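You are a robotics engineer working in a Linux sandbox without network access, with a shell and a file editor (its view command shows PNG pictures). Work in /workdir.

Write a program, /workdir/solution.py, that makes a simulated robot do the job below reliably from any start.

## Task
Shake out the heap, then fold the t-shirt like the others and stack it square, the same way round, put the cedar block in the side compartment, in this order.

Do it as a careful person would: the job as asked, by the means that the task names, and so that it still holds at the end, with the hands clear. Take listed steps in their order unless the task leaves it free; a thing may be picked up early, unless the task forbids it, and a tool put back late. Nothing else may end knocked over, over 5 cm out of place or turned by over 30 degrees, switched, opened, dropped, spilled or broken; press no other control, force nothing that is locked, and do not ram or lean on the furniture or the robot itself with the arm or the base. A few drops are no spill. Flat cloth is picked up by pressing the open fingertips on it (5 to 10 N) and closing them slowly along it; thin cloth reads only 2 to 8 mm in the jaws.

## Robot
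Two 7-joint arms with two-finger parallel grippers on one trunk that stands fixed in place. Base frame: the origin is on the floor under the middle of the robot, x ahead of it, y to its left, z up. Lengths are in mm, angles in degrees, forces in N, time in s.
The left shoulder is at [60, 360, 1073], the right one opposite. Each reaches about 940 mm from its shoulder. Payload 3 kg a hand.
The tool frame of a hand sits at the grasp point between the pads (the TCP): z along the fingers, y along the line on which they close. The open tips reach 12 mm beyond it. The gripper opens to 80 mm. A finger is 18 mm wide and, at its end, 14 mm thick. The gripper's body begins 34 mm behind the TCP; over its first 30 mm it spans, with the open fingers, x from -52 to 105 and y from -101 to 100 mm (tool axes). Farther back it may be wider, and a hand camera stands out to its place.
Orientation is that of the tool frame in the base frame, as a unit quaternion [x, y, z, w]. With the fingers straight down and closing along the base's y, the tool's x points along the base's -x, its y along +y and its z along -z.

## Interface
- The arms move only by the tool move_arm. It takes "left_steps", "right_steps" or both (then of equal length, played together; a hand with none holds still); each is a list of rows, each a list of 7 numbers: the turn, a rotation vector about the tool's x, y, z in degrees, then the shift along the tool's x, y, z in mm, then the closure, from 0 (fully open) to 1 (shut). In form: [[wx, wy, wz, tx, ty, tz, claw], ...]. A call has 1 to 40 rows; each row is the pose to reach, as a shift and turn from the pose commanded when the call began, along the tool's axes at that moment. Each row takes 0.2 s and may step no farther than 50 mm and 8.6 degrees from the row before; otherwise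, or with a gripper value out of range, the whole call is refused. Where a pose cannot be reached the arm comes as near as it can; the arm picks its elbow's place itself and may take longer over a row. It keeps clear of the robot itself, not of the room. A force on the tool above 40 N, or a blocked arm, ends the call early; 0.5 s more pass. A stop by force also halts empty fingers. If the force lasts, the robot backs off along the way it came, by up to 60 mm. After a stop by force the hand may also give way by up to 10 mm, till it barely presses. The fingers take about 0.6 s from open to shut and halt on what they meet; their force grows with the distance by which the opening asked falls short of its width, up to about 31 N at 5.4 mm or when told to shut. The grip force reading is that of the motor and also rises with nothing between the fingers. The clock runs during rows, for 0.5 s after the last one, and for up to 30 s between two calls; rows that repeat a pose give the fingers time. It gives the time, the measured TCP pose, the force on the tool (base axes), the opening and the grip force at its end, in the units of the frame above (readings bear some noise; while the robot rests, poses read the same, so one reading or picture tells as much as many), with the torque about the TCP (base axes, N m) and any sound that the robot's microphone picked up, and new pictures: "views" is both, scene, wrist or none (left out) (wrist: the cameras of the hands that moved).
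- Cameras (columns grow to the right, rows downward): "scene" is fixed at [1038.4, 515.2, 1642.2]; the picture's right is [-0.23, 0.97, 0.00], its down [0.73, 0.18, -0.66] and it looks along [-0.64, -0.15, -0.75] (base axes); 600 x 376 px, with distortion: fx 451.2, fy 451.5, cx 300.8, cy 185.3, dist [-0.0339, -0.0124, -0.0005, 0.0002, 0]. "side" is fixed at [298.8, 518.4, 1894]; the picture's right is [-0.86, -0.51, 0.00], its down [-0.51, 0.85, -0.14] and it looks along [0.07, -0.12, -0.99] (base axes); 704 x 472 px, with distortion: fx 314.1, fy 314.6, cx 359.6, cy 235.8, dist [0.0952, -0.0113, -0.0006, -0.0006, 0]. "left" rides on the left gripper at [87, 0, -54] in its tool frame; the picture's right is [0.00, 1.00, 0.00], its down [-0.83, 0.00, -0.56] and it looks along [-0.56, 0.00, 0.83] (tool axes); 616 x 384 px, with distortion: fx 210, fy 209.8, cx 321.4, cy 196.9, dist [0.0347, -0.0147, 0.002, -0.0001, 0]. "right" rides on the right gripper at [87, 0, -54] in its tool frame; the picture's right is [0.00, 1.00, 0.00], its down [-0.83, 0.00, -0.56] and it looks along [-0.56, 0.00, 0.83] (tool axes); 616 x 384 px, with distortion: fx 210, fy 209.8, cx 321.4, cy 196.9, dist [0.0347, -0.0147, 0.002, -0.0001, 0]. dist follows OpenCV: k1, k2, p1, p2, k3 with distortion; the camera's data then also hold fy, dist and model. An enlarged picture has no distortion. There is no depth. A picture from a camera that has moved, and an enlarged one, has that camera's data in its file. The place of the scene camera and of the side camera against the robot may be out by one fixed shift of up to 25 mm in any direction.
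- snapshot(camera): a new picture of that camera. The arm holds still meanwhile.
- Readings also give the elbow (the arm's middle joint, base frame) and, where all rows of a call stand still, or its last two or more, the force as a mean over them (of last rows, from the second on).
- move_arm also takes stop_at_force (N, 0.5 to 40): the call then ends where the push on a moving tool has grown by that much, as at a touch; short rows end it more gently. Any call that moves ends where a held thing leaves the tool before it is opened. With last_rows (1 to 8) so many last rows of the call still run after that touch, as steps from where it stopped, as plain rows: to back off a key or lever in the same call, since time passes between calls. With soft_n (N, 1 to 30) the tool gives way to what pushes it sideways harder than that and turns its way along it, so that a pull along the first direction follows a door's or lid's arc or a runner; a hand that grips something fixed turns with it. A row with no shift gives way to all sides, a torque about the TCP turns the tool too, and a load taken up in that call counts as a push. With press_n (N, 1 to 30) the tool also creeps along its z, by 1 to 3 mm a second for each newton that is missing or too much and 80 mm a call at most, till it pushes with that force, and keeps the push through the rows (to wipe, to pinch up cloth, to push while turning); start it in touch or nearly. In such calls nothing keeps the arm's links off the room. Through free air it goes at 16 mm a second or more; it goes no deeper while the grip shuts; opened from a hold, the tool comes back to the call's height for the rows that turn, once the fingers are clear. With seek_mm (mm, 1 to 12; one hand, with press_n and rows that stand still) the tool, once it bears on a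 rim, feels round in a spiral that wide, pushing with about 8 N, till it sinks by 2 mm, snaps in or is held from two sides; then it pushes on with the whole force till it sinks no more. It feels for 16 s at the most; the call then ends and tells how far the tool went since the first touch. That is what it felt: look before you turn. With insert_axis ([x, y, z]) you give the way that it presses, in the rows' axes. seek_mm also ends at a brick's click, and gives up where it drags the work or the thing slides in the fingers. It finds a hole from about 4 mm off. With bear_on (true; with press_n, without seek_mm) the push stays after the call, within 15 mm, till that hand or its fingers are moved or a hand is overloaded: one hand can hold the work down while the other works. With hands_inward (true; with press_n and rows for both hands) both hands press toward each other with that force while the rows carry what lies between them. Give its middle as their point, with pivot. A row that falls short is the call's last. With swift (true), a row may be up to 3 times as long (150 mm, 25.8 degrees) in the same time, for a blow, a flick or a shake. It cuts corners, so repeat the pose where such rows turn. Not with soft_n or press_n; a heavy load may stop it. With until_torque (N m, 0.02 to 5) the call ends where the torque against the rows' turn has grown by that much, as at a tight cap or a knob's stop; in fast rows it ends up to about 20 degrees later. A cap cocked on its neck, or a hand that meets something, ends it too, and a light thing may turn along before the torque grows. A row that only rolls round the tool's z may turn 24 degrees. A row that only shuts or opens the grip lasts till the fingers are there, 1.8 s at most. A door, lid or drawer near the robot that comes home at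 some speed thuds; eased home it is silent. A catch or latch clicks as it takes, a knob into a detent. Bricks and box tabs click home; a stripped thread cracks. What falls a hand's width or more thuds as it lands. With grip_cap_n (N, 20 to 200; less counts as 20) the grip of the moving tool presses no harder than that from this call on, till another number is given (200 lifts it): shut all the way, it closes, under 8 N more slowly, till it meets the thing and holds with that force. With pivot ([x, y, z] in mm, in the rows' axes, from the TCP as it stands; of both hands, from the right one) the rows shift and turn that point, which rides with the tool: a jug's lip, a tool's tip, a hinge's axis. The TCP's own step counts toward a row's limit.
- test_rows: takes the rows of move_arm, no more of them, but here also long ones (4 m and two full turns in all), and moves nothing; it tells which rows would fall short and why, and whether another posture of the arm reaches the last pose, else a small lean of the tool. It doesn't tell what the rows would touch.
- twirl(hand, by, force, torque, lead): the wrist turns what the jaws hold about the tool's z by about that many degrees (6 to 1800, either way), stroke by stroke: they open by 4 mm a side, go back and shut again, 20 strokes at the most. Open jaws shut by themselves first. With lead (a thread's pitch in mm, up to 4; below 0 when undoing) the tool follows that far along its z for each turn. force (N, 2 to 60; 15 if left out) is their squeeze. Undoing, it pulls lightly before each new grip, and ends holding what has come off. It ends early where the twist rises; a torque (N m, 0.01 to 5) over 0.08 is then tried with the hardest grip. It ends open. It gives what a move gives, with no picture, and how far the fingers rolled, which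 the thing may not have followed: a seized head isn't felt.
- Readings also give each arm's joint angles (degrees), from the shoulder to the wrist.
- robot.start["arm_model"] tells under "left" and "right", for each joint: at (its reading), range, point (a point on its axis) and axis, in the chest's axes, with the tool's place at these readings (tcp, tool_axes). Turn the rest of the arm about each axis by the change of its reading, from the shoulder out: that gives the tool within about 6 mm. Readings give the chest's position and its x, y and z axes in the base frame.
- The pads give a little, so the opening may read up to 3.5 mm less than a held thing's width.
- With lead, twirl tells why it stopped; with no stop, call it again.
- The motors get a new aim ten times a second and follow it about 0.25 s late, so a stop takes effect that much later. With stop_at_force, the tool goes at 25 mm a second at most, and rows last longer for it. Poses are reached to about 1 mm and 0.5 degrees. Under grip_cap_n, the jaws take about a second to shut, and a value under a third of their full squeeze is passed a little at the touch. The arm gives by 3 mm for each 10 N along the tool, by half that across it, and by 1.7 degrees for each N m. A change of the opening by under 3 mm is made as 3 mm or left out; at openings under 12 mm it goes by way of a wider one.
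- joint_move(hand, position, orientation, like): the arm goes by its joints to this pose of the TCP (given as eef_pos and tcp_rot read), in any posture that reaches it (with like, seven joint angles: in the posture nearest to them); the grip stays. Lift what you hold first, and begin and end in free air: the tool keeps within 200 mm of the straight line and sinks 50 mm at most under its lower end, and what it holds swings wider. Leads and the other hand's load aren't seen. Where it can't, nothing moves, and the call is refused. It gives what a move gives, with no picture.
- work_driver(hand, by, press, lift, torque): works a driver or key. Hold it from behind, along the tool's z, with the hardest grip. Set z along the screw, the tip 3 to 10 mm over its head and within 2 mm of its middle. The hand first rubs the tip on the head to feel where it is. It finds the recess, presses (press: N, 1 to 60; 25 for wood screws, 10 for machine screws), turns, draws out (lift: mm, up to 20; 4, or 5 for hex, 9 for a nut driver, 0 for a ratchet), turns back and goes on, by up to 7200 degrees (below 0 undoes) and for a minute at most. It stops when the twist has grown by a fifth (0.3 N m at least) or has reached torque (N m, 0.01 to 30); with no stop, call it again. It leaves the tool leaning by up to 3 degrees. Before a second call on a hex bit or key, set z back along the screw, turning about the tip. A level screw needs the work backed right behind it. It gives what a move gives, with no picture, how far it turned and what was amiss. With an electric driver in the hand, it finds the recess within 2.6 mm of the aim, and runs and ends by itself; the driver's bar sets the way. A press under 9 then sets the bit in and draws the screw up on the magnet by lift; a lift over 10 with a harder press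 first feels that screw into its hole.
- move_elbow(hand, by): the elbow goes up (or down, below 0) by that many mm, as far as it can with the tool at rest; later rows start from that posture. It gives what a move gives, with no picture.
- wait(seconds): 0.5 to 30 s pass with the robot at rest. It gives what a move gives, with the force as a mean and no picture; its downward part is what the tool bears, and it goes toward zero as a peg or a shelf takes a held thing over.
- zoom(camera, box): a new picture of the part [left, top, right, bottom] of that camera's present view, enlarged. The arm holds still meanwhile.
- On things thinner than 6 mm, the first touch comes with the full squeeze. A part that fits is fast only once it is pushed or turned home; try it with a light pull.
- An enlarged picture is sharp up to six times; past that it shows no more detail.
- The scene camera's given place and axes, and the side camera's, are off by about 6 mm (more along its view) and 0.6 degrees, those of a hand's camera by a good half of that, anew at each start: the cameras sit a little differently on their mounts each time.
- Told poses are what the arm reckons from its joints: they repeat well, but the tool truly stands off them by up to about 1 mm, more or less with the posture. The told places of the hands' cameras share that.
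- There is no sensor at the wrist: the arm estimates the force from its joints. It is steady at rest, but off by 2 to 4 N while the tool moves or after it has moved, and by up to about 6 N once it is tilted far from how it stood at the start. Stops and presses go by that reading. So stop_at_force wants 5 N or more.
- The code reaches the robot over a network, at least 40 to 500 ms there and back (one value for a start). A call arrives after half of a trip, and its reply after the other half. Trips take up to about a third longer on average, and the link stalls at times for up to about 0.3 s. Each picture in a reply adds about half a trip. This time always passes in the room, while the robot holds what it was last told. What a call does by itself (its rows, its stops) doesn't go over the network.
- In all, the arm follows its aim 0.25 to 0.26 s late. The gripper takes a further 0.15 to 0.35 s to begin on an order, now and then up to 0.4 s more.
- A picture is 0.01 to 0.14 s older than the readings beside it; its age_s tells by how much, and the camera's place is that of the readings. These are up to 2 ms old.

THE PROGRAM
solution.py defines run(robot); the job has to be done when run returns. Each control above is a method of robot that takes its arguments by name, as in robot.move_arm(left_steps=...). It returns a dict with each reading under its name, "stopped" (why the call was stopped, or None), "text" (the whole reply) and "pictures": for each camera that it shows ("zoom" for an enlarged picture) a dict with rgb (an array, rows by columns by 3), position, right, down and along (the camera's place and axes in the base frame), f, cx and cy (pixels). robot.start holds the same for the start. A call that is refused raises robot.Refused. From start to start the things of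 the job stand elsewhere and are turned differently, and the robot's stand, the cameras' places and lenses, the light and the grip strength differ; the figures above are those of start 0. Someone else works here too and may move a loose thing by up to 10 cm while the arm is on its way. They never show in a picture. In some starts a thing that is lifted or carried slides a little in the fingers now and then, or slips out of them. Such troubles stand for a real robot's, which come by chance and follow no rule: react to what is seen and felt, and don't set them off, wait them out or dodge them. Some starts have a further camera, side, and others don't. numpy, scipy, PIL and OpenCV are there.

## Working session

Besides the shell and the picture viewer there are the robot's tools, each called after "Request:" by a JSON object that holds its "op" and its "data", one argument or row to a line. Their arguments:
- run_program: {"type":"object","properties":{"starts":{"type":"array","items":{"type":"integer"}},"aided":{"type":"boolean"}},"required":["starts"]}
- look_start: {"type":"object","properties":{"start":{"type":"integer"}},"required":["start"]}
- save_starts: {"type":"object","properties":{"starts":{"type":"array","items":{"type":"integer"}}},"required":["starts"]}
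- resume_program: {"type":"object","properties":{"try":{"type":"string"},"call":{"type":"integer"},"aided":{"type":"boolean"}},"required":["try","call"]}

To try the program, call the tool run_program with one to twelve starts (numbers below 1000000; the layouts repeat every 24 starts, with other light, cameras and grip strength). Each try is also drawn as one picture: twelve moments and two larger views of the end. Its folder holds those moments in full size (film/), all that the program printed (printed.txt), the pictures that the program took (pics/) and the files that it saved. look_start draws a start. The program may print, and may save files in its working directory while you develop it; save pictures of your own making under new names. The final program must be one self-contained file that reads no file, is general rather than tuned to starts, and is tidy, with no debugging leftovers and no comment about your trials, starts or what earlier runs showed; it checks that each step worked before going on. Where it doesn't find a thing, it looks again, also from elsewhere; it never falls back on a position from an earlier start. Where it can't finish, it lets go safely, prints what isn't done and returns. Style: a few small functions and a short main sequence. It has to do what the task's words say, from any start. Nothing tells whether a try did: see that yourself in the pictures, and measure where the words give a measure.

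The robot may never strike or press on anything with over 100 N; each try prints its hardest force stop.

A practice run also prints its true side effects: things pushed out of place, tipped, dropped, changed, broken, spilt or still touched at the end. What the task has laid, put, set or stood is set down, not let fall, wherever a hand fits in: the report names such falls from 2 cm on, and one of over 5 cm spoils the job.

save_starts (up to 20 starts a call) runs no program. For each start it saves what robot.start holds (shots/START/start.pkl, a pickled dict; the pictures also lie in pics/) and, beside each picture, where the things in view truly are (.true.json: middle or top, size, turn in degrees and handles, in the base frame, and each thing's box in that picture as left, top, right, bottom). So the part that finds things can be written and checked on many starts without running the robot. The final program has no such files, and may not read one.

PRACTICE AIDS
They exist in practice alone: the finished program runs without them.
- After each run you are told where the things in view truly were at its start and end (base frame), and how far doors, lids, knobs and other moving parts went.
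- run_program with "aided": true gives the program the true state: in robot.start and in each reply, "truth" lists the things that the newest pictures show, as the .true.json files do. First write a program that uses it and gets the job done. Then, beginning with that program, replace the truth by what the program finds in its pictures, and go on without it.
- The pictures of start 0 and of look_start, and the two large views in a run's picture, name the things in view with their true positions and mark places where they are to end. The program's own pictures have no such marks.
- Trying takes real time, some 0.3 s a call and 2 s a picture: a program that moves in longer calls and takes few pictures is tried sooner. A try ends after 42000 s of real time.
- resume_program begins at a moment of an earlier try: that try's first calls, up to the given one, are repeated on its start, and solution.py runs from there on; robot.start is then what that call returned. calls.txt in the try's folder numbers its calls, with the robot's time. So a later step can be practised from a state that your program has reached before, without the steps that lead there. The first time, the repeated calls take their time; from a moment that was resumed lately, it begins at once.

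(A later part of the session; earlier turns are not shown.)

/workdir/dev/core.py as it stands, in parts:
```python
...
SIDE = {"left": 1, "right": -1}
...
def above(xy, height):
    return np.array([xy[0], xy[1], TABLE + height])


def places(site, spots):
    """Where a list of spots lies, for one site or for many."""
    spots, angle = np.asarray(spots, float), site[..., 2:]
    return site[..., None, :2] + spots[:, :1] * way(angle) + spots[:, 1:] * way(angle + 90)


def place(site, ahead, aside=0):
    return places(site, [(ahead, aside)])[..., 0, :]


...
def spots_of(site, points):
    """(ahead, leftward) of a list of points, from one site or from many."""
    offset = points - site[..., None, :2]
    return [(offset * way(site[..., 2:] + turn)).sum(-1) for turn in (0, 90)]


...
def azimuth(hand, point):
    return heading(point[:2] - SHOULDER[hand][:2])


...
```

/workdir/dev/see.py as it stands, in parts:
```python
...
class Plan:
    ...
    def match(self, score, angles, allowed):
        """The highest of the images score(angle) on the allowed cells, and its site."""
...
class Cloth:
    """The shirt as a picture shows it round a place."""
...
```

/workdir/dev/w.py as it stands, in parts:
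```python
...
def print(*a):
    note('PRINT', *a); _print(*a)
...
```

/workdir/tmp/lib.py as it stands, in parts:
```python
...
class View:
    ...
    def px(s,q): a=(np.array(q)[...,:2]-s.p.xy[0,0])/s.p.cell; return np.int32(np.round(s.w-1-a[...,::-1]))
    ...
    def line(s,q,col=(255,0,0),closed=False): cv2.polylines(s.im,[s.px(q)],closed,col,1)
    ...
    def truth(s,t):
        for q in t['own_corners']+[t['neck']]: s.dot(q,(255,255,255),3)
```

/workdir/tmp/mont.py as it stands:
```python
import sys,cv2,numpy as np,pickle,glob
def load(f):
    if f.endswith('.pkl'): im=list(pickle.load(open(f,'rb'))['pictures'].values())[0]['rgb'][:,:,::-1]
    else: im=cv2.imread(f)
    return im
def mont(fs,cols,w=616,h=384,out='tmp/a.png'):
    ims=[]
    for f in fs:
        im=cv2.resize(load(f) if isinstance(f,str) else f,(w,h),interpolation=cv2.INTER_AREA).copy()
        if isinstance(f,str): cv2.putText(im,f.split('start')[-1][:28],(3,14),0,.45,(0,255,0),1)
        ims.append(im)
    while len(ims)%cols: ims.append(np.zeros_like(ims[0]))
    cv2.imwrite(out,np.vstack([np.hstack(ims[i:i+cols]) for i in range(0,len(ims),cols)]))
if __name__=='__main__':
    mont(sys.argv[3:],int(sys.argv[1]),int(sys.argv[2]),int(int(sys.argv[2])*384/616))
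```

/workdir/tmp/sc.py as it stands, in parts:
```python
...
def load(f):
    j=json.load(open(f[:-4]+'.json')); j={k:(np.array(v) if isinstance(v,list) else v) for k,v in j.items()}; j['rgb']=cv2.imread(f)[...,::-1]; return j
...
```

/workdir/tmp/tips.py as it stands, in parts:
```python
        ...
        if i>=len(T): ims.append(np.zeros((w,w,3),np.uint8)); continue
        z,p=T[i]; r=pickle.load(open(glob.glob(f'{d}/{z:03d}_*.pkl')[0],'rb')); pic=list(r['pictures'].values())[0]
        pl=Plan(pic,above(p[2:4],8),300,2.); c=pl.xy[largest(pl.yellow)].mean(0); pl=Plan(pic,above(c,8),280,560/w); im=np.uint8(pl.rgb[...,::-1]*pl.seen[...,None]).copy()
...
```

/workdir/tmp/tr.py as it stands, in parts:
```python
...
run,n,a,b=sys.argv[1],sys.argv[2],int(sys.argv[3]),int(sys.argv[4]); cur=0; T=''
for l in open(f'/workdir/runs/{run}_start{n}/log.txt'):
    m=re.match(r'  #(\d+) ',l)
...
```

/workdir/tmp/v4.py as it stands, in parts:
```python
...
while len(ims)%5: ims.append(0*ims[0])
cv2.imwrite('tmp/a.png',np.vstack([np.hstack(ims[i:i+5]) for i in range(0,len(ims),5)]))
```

View /workdir/tmp/a_flat.png

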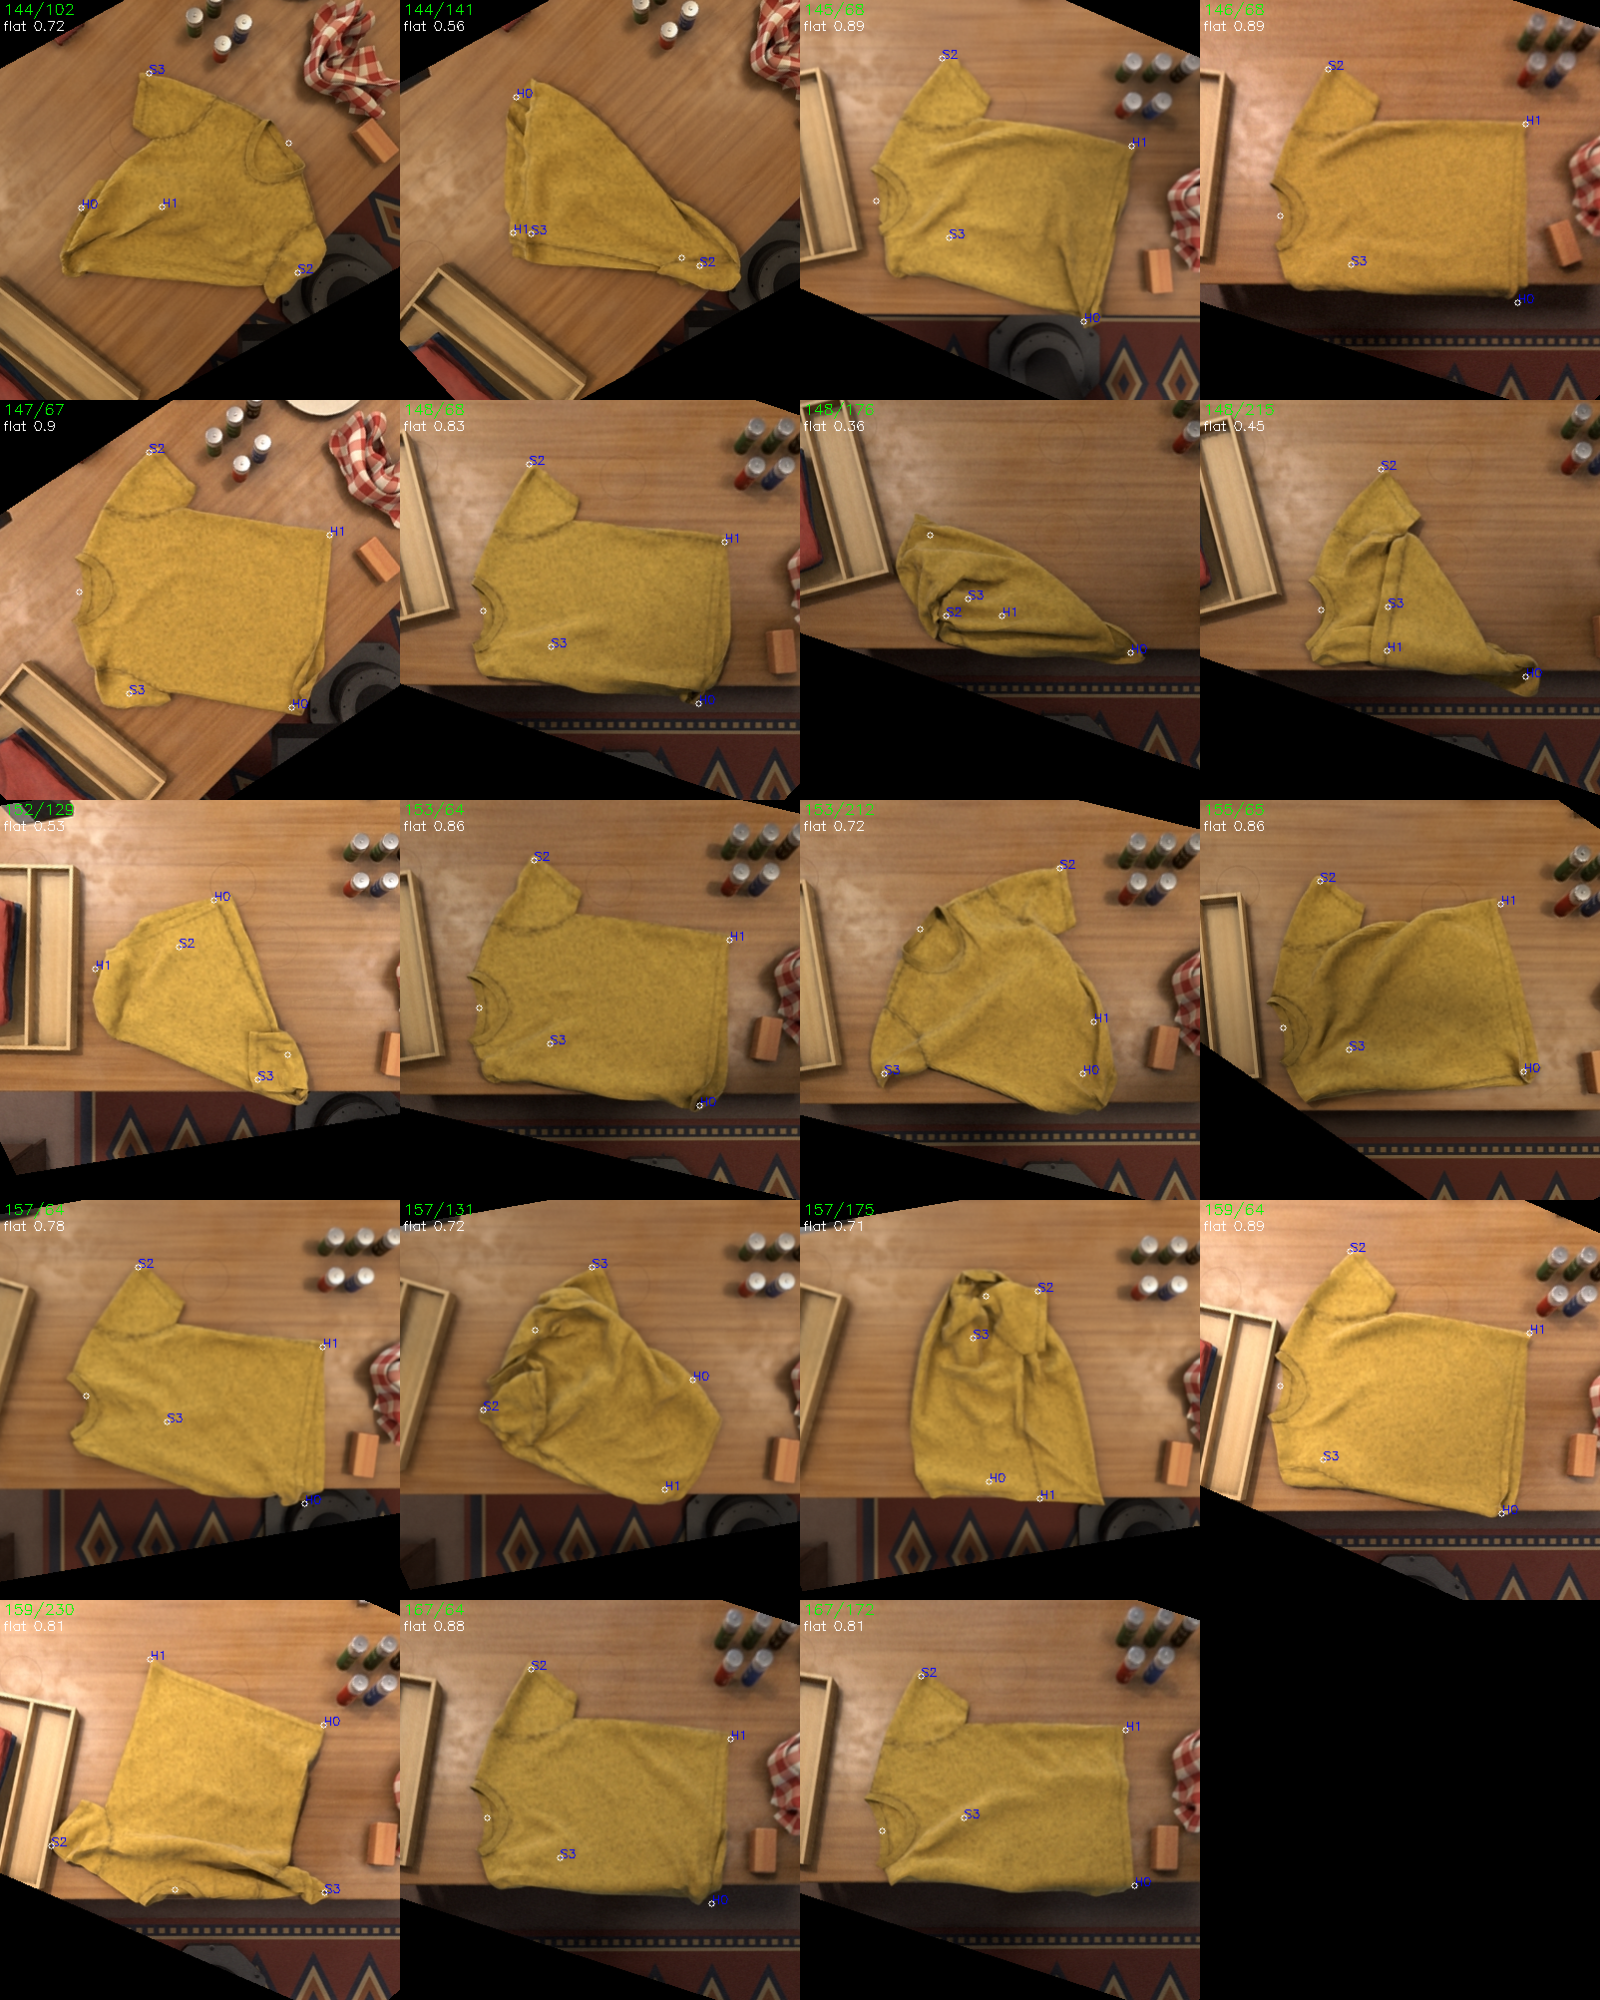

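View /workdir/tmp/a_strip.png

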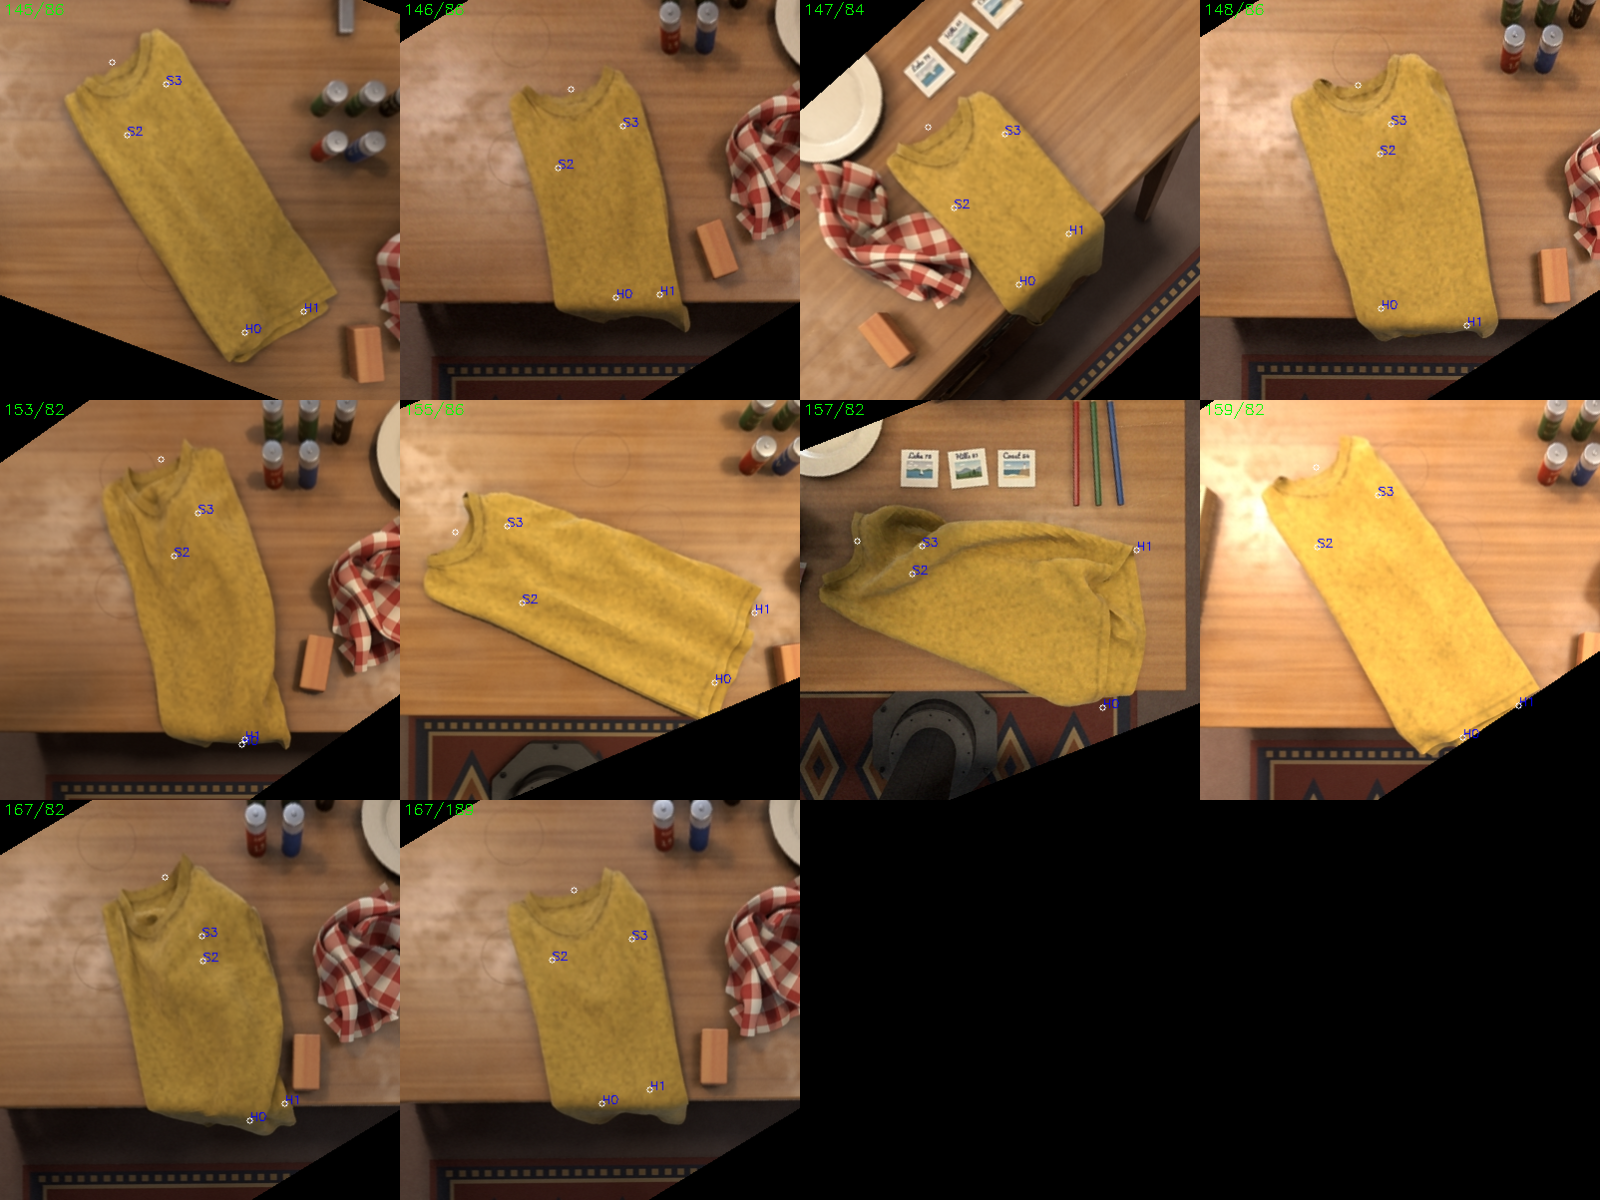

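View /workdir/tmp/a_stack.png

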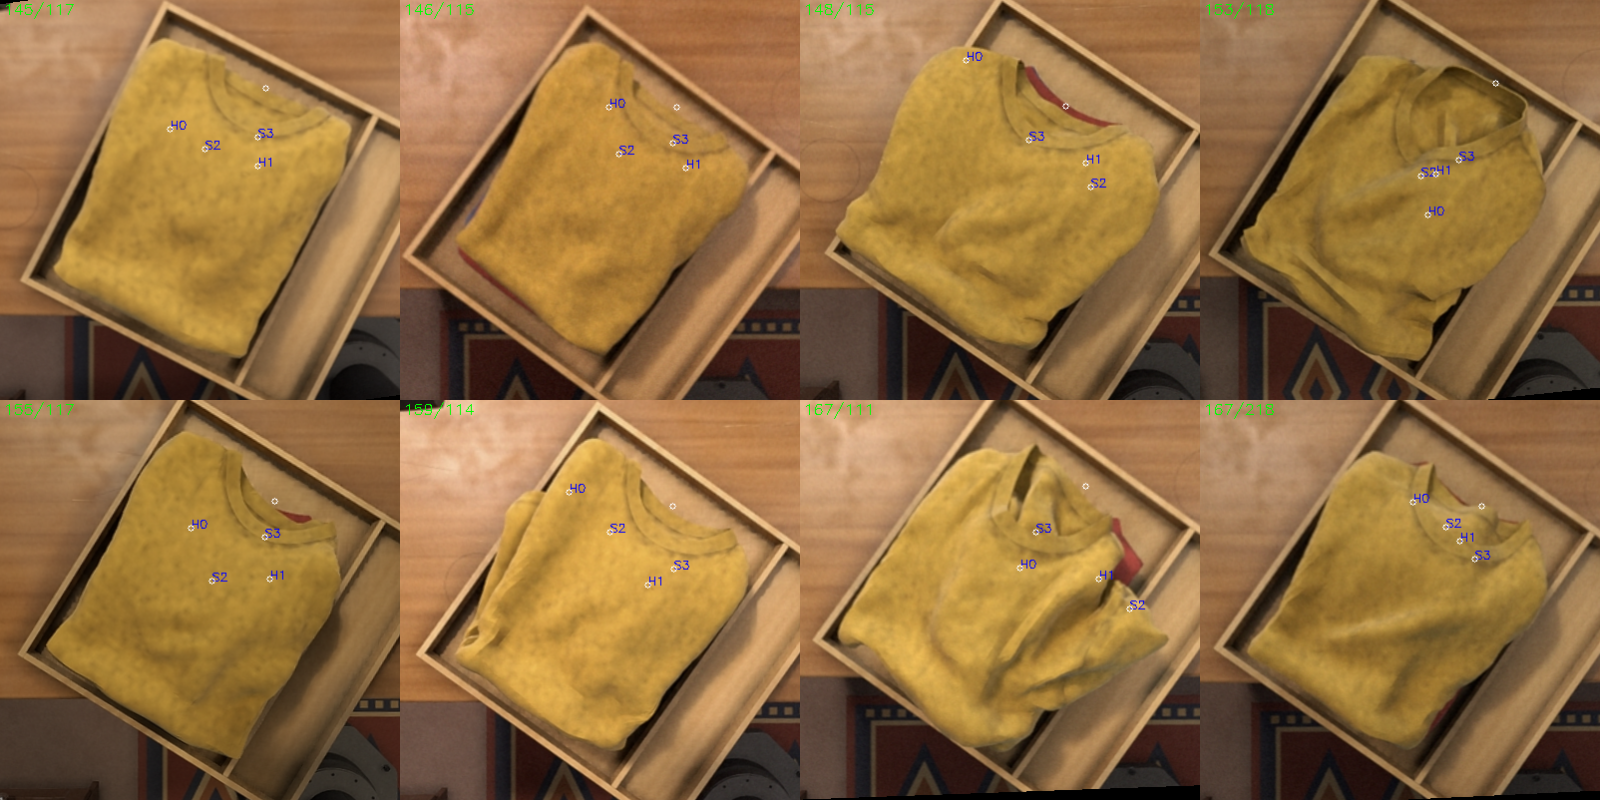

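```bash
cd /workdir; cat tmp/hs.py; python tmp/hs.py 016 018 2>&1 | tail -30; cat tmp/hg.py; python tmp/hg.py 016 018 2>&1 | tail -30
```

```text
from lib import *
def T(l):
    v=[float(x) for x in re.findall(r'-?\d+\.?\d*',l.split('None' if 'None' in l else ('right' if 'right' in l else 'left'))[1])]
    return np.array(v[:15]).reshape(5,3) if len(v)>=15 else None
def hands(l): return [np.array(x.split(),float) for x in re.findall(r'[LR]\[(.*?)\]',l)]
for run in sys.argv[1:]:
  for d in sorted(glob.glob(f'runs/{run}_start*')):
    n=int(d.split('start')[1]); L=open(d+'/log.txt').read().split('\n')
    for i,l in enumerate(L):
      if l.startswith('stack'):
        s=max(j for j in range(i) if L[j].startswith('strip'))
        mv=[j for j in range(s,i) if 'move_arm None' in L[j] and len(hands(L[j+1]))==2][-4:]
        pin=max(j for j in range(s,mv[0]) if len(hands(L[j]))==2)
        print(run,n,re.findall(r' o([\d.]+)',L[pin]),l[6:75])
        a,b=hands(L[pin]); fr=np.array([*(a+b)[:2]/2,heading(a-b)-90]); t=T(L[s-1])
        f=lambda fr,t:' '.join(k+str(np.int32([*spot_of(fr,p),p[2]-780])) for k,p in zip(('H0','H1','S2','S3','N'),t))
        print('   strip',f(fr,t))
        for j in mv[2:]:
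            a,b=hands(L[j+1]); fr=np.array([*(a+b)[:2]/2,heading(a-b)-90]); print('   ',int(a[2]-780),int(b[2]-780),int(norm(a-b)),f(fr,T(L[j])))
    296 297 97 H0[  0  44 127] H1[-15 -14 123] S2[-28  20 133] S3[  0 -17 126] N[ 8 -3 85]
    76 76 101 H0[130  52  65] H1[136 -29  57] S2[129  18  47] S3[158 -16  57] N[198  -4  47]
018 146 ['6.4', '8.6'] [-104.  -102.2] [120.7  94.9] [224.7 197.1] misfit 10 bulge 12 [[-82,
   strip H0[ -67    7 -112] H1[ -79  -48 -110] S2[113  38   1] S3[145 -57   7] N[209  -3   4]
    298 297 101 H0[-12  40  97] H1[  6 -26 101] S2[-17  15 124] S3[ 27 -15 121] N[34  2 87]
    75 96 106 H0[161  48  51] H1[157 -33  60] S2[135  18  50] S3[169 -11  65] N[195   3  50]
018 148 ['6.4', '6.4'] [-116.6 -111.7] [103.3 124.2] [220.  235.9] misfit 47 bulge 14 [[-85,
   strip H0[-83  65 -81] H1[-138  -34  -55] S2[108   6   1] S3[142 -18  13] N[203   6   4]
    296 297 104 H0[-1 86 98] H1[ -7 -19 108] S2[-12 -26 137] S3[  2   1 148] N[ 14   7 102]
    76 76 104 H0[162  97  42] H1[144 -37  48] S2[130 -51  54] S3[135  13  60] N[176   3  49]
018 153 ['4.0', '8.6'] [-126.1 -112.9] [134.8  92.5] [260.9 205.4] misfit 32 bulge 11 [[-95,
   strip H0[-166    5  -23] H1[-161    0  -18] S2[94 20  1] S3[138 -26  24] N[219   0   2]
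    296 296 100 H0[-53 -18 142] H1[-26   1 126] S2[-17  -7 151] S3[ 12 -20 143] N[ 45 -19  80]
    77 91 101 H0[ 85 -23  55] H1[119 -10  50] S2[110   0  55] S3[138 -20  61] N[208 -14  63]
018 155 ['8.1', '8.7'] [-122.5 -103.9] [121.4  98.9] [243.9 202.8] misfit 15 bulge 8 [[-91, 
   strip H0[-175   43    2] H1[-186  -59    2] S2[95 47  7] S3[153 -35   9] N[212  -2   2]
    298 299 98 H0[ -8  32 126] H1[ -9 -29 115] S2[-29  -2 156] S3[ 27 -20 128] N[ 34 -22  98]
    77 76 98 H0[127  38  56] H1[124 -40  50] S2[98  0 57] S3[152 -20  58] N[184 -12  48]
018 159 ['3.6', '6.3'] [-110.7  -94.9] [117.3 112.3] [228.  207.2] misfit 18 bulge 18 [[-75,
   strip H0[-186   31   -2] H1[-192  -51    1] S2[124  52   1] S3[137 -51   6] N[211  -4   2]
    296 298 97 H0[ -1  67 117] H1[-26 -20 113] S2[  1  28 140] S3[ 26 -30 152] N[34  2 99]
    76 76 97 H0[147  77  53] H1[121 -21  48] S2[138  29  60] S3[142 -31  69] N[186  -1  48]
018 167 ['5.3', '8.0'] [-128.8 -141. ] [113.4  98.3] [242.2 239.2] misfit 50 bulge 32 [[-87,
   strip H0[-117  -20  -85] H1[-107  -70  -77] S2[100 -18   1] S3[131 -25   9] N[217   0   4]
    298 297 103 H0[-37  -2 131] H1[ -2 -34 119] S2[ 19 -81 131] S3[  6   3 148] N[ 58 -11 107]
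    76 96 105 H0[106   0  58] H1[138 -59  52] S2[134 -98  45] S3[140   7  49] N[197  -3  48]
018 167 ['8.4', '8.0'] [-119.8 -103.2] [108.6  99. ] [228.4 202.2] misfit 13 bulge 10 [[-79,
   strip H0[ -65   26 -148] H1[ -62  -38 -120] S2[132  44   1] S3[134 -61  10] N[213  -3   2]
    295 296 99 H0[-10  45  97] H1[ 12   0 102] S2[ 27   1 132] S3[ 21 -27 149] N[ 65  -5 102]
    77 96 102 H0[153  45  51] H1[146  -5  66] S2[149  11  70] S3[140 -23  77] N[182  -3  54]
from lib import *
from o1 import frame
def T(l):
    v=[float(x) for x in re.findall(r'-?\d+\.?\d*',l.split('None' if 'None' in l else ('right' if 'right' in l else 'left'))[1])]
    return np.array(v[:15]).reshape(5,3) if len(v)>=15 else None
for run in sys.argv[1:]:
  for d in sorted(glob.glob(f'runs/{run}_start*')):
    n=int(d.split('start')[1]); L=open(d+'/log.txt').read().split('\n')
    try:
        i0=next(i for i,l in enumerate(L) if l.startswith('site')) 
        t0=next(T(l) for l in L if re.match(r'  #\d+ zoom',l) and T(l) is not None)
        g=next(i for i,l in enumerate(L) if re.search(r' o(\d|1\d)\.\d ',l))
        m=re.search(r'([LR])\[(.*?)\].* o([\d.]+) j\[(.*?)\]',L[g]); p=np.array(m[2].split(),float); h={'L':'left','R':'right'}[m[1]]
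        yaw=azimuth(h,p)+SIDE[h]*float(m[4].split()[6])
        fr=np.array([*t0[0,:2],heading(t0[4]-t0[3])]); 
        ts=[(i,T(l)) for i,l in enumerate(L) if i>g and 'move_arm None' in l and T(l) is not None]
        hang=ts[1][1][:,2]; tip=next(i for i,l in enumerate(L) if l.startswith('tip'))
        lay=next(T(l) for l in L[tip::-1] if 'zoom' in l)
        nx=[t for i,t in ts if i>tip][0]
        site=[l for l in L[:tip] if l.startswith('site')][-1]; hd=float(re.search(r'\[(.*?)\]',site)[1].split()[2])
        print(run,n,frame(n)[0],m[1],'spot',np.int32(spot_of(fr,p)),'yaw',int(wrap(yaw-fr[2])),'o',m[3],'hang',np.int32(1350-hang),'trail',int(wrap(hd-azimuth(h,np.array(re.search(r'\[(.*?)\]',site)[1].split(),float))+yaw-fr[2])),'H0H1',int(norm(lay[0]-lay[1])),'| 2nd',np.int32(1346-nx[:,2]),'|',[l.split()[2] for l in L if l.startswith('taut')][:2],next((l[:9] for l in L if l.startswith('flat')),''))
    except Exception as e: print(run,n,'--',repr(e)[:50])
016 120 I L spot [11 19] yaw 0 o 8.6 hang [247 242  67 151  68] trail 149 H0H1 47 | 2nd [268   8 338 494 434] | ['492', '384'] flat 0.87
016 121 A R spot [12 17] yaw 72 o 10.4 hang [243 148  99 124 115] trail 157 H0H1 69 | 2nd [ 17 257 486 297 451] | [] 
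016 122 F R spot [15 14] yaw 68 o 9.8 hang [247 155  81 135 107] trail -31 H0H1 113 | 2nd [ -4 278 494 335 438] | ['507', '378'] flat 0.88
016 124 E R spot [13 10] yaw 58 o 11.1 hang [244 141  84 116 110] trail -35 H0H1 135 | 2nd [ 12 283 502 341 435] | ['509', '381'] flat 0.86
016 125 C R spot [17 13] yaw 76 o 10.4 hang [255 246  85 136 109] trail -26 H0H1 46 | 2nd [ 15 269 473 331 417] | ['507'] 
016 126 A R spot [15 17] yaw 64 o 10.5 hang [245 152  93 122 117] trail -40 H0H1 127 | 2nd [ 13 266 504 333 433] | ['496', '359'] flat 0.87
016 128 B R spot [15 17] yaw 96 o 10.1 hang [247 118  87 136  97] trail -34 H0H1 179 | 2nd [  7 265 489 331 424] | ['508', '396'] flat 0.88
016 130 E R spot [11 24] yaw 64 o 9.6 hang [233 157 105 113 125] trail -29 H0H1 101 | 2nd [  6 276 496 346 437] | ['509', '384'] flat 0.92
016 131 G R spot [ 7 11] yaw 43 o 10.4 hang [238 238  57 120 101] trail -54 H0H1 30 | 2nd [ 11 270 486 348 437] | ['509', '399'] flat 0.88
016 134 D R spot [12 10] yaw 68 o 10.9 hang [238 141  86 119 109] trail -31 H0H1 131 | 2nd [ 23 286 502 348 440] | ['508', '383'] flat 0.84
016 135 H R spot [14 17] yaw 51 o 10.5 hang [239 234  82 114 114] trail 141 H0H1 29 | 2nd [ 28  18 333 353 410] | ['431', '343'] flat 0.69
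016 139 A R spot [14 14] yaw 64 o 11.1 hang [250 242  79 126 111] trail -34 H0H1 30 | 2nd [ 14 269 498 337 433] | ['495', '363'] flat 0.89
018 144 I L spot [ 9 19] yaw 0 o 8.4 hang [245 240  64 148  64] trail -34 H0H1 17 | 2nd [ 36  83 384 377 383] | ['400', '467'] flat 0.72
018 145 A R spot [17 19] yaw 72 o 10.3 hang [252 245  95 129 108] trail -29 H0H1 33 | 2nd [ 24 255 477 345 423] | ['510', '362'] flat 0.89
018 146 F R spot [12 14] yaw 68 o 11.0 hang [235 134  82 124 105] trail -29 H0H1 139 | 2nd [ 15 293 493 342 439] | ['510', '388'] flat 0.89
018 147 I L spot [12 10] yaw 7 o 11.8 hang [246 245  34 122  48] trail -25 H0H1 31 | 2nd [ 17 258 486 342 422] | ['494', '360'] flat 0.9 
018 148 E R spot [22 14] yaw 59 o 12.8 hang [249 113  69 113 104] trail -34 H0H1 171 | 2nd [ 18 228 470 326 412] | ['498', '401'] flat 0.83
018 149 -- StopIteration()
018 152 B R spot [14 19] yaw 95 o 9.4 hang [255 244  99 164  98] trail -34 H0H1 30 | 2nd [119 171 415 385 404] | ['438', '488'] flat 0.53
018 153 C R spot [17 15] yaw 81 o 10.6 hang [248 139  99 127 108] trail -22 H0H1 143 | 2nd [ 14 279 495 328 425] | ['508', '376'] flat 0.86
018 155 G R spot [17 13] yaw 46 o 11.5 hang [255 248  54 132  94] trail -78 H0H1 49 | 2nd [ 25 269 494 339 432] | ['496', '383'] flat 0.86
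018 157 B R spot [16 12] yaw 99 o 10.5 hang [230 141  92 135 103] trail -33 H0H1 132 | 2nd [ 12 235 475 312 405] | ['500', '411'] flat 0.78
018 159 H R spot [14 14] yaw 50 o 10.8 hang [242 235  75 112 112] trail -39 H0H1 43 | 2nd [  6 262 485 346 434] | ['504', '373'] flat 0.89
018 167 F R spot [12 18] yaw 63 o 9.9 hang [241 148  90 127 109] trail -35 H0H1 116 | 2nd [ 19 266 488 345 431] | ['510', '389'] flat 0.88
```

```bash
cd /workdir; cat > tmp/fp.py <<'E'
from lib import *
for run in sys.argv[1:]:
  for d in sorted(glob.glob(f'runs/{run}_start*')):
    L=open(d+'/log.txt').read().splitlines(); site=None; z=[]
    for i,l in enumerate(L):
        m=re.match(r'  #(\d+) (zoom|snapshot)',l)
        if m: z.append(int(m[1]))
        if l.startswith('site'): site=np.array([float(a) for a in re.search(r'\[(.*?)\]',l)[1].split()]); mg=re.findall(r'\[(.*?)\]',l)[1]
        if l.startswith('flat') and float(l.split()[1])>0.77 and L[i+2].startswith('  #') and any(x.startswith('neck') for x in L[i:i+8]):
            r=pickle.load(open(glob.glob(f'{d}/{z[-1]:03d}_*.pkl')[0],'rb')); pic=list(r['pictures'].values())[0]
            t=next((t for t in r.get('truth') or [] if t['name']=='yellow t-shirt'),None)
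            c=Cloth(pic,above(place(site,195),6),400); a,b=spots_of(site,c.points)
            pts=np.array(t['own_corners']+[t['neck']])[:,:2]
            # openings after the hem pinch and taut
            j=next((k for k in range(i,len(L)) if L[k].startswith('taut')),None)
            op=[re.findall(r' o([\d.]+)',x) for x in L[i:j] if ' L[' in x and ' R[' in x] if j else []
            print(d[5:],'spots',np.int32(np.array(spots_of(site,pts)).T).tolist(),'body from',int(a[b>0].min()),'to',int(a.max()),'aside',int(b.min()),int(b.max()),L[j] if j else '',[o for o in op if float(o[1])<15][::2][:3])
E
python tmp/fp.py 016 018
```

```text
(no output)
```

```bash
cd /workdir; cat > tmp/tp.py <<'E'
from lib import *
# first tip pinch close-ups with the finger places
ims=[]
for spec in sys.argv[1:]:
    run,n=spec.split(':')[:2]; k=int((spec.split(':')+[0])[2]); d=f'runs/{run}_start{n}'; L=open(d+'/log.txt').read().splitlines()
    i=[i for i,l in enumerate(L) if l.startswith('tip')][k]
    z=[int(m[1]) for l in L[:i] if (m:=re.match(r'  #(\d+) (zoom|snapshot)',l))][-1]
    r=pickle.load(open(glob.glob(f'{d}/{z:03d}_*.pkl')[0],'rb')); pic=list(r['pictures'].values())[0]
    t=next((t for t in r.get('truth') or [] if t['name']=='yellow t-shirt'),None)
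    q=np.array([float(a) for a in re.search(r'\[(.*?)\]',L[i])[1].split()])
    g=next(l for l in L[i:] if re.search(r' o(\d|1\d)\.\d ',l) and (' R[' if 'right' in L[i] else ' L[') in l)
    m=re.search(r'([LR])\[(.*?)\].* o([\d.]+) j\[(.*?)\]',g); p=np.array(m[2].split(),float); h={'L':'left','R':'right'}[m[1]]
    yaw=azimuth(h,p)+SIDE[h]*float(m[4].split()[6])
    v=View(pic,above(q,8),110,400,spec+' o'+m[3]+' '+next((l for l in L[i:] if l.startswith('taut')),''))
    s=np.array([*q,yaw])
    for sg in(1,-1): v.line(places(s,[(-9,20*sg),(9,20*sg),(9,34*sg),(-9,34*sg)]),(0,0,255),True)
    if t:
        for k,c in enumerate(t['own_corners']): cv2.putText(v.im,'HHSS'[k]+str(k)+f' {c[2]-780:.0f}',tuple(int(a) for a in v.px(c)),0,.4,(255,0,0),1)
        v.truth(t)
    ims.append(cv2.resize(v.im,(400,400)))
while len(ims)%4: ims.append(0*ims[0])
cv2.imwrite('tmp/a.png',np.vstack([np.hstack(ims[i:i+4]) for i in range(0,len(ims),4)]))
E
python tmp/tp.py 016:120 016:125 016:131 016:135 016:139 018:144 018:145 018:147 018:152 018:155 018:159 018:146 018:148 018:153 018:157 018:167; grep -A12 -m1 '^flat' runs/018_start145/log.txt | cut -c1-200
```

```text
flat 0.89 [585.3 157.7  75. ]
  #69 zoom left [[389, 20, 796], [679, -58, 783], [824, 255, 785], [527, 244, 781]] [589 364 782] 0.8 804.0
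band [-11  -9   1  17  30  51  47  23  18   6   0   1  -3  -1  -4  -6]
neck [589.3 364.5  85.6] [671.8 -62.3] 221 [-199.7   80.6] [55.8]
  #70 t=182.4 (4453) joint_move L[501 334 934] F[3 1 0] o80.2 j[  0  -5   4 148   1  37 -94] 
  #71 t=183.9 (4457) 1 L[501 333 934] F[2 1 0] o39.9 j[  0  -5   4 147   0  38 -93] 
  #72 t=186.7 (4464) joint_move R[461   8 934] F[0 0 0] o79.8 j[ 40  10   2 127   0  43 -40] 
  #73 t=188.2 (4469) 1 R[461   8 934] F[0 0 1] o39.9 j[ 40  10   2 128   0  42 -40] 
  #74 t=190.3 (4483) 6 L[501 334 804] F[0 0 0] o39.9 j[  3  16   0 148   0  17 -94] R[462   8 804] F[-1 -1  3] o39.9 j[ 43  26   0 128  -1  26 -40] 
  #75 t=194.1 (4586) 8 L[502 334 796] F[0 1 9] o3.8 j[  3  17   0 147   0  15 -94] R[463   9 794] F[1 0 6] o2.3 j[ 42  28   0 127   0  25 -40] 
  #76 move_arm None [[422, 7, 1142], [465, -28, 992], [546, 290, 889], [490, 309, 1082]] [ 519  364 1131] 0.17 1219.0
  #76 t=197.0 (4668) 10 L[ 503  327 1216] F[ 1  1 -1] o3.4 j[  4 -22   0 121   0  79 -93] R[ 464   14 1217] F[ 0 -1 -1] o2.3 j[ 40  -4   3 102   0  79 -40] 
  #77 move_arm None [[510, 66, 1149], [526, -16, 993], [821, 146, 894], [801, 189, 1080]] [ 848  218 1139] 0.2 1225.0
```

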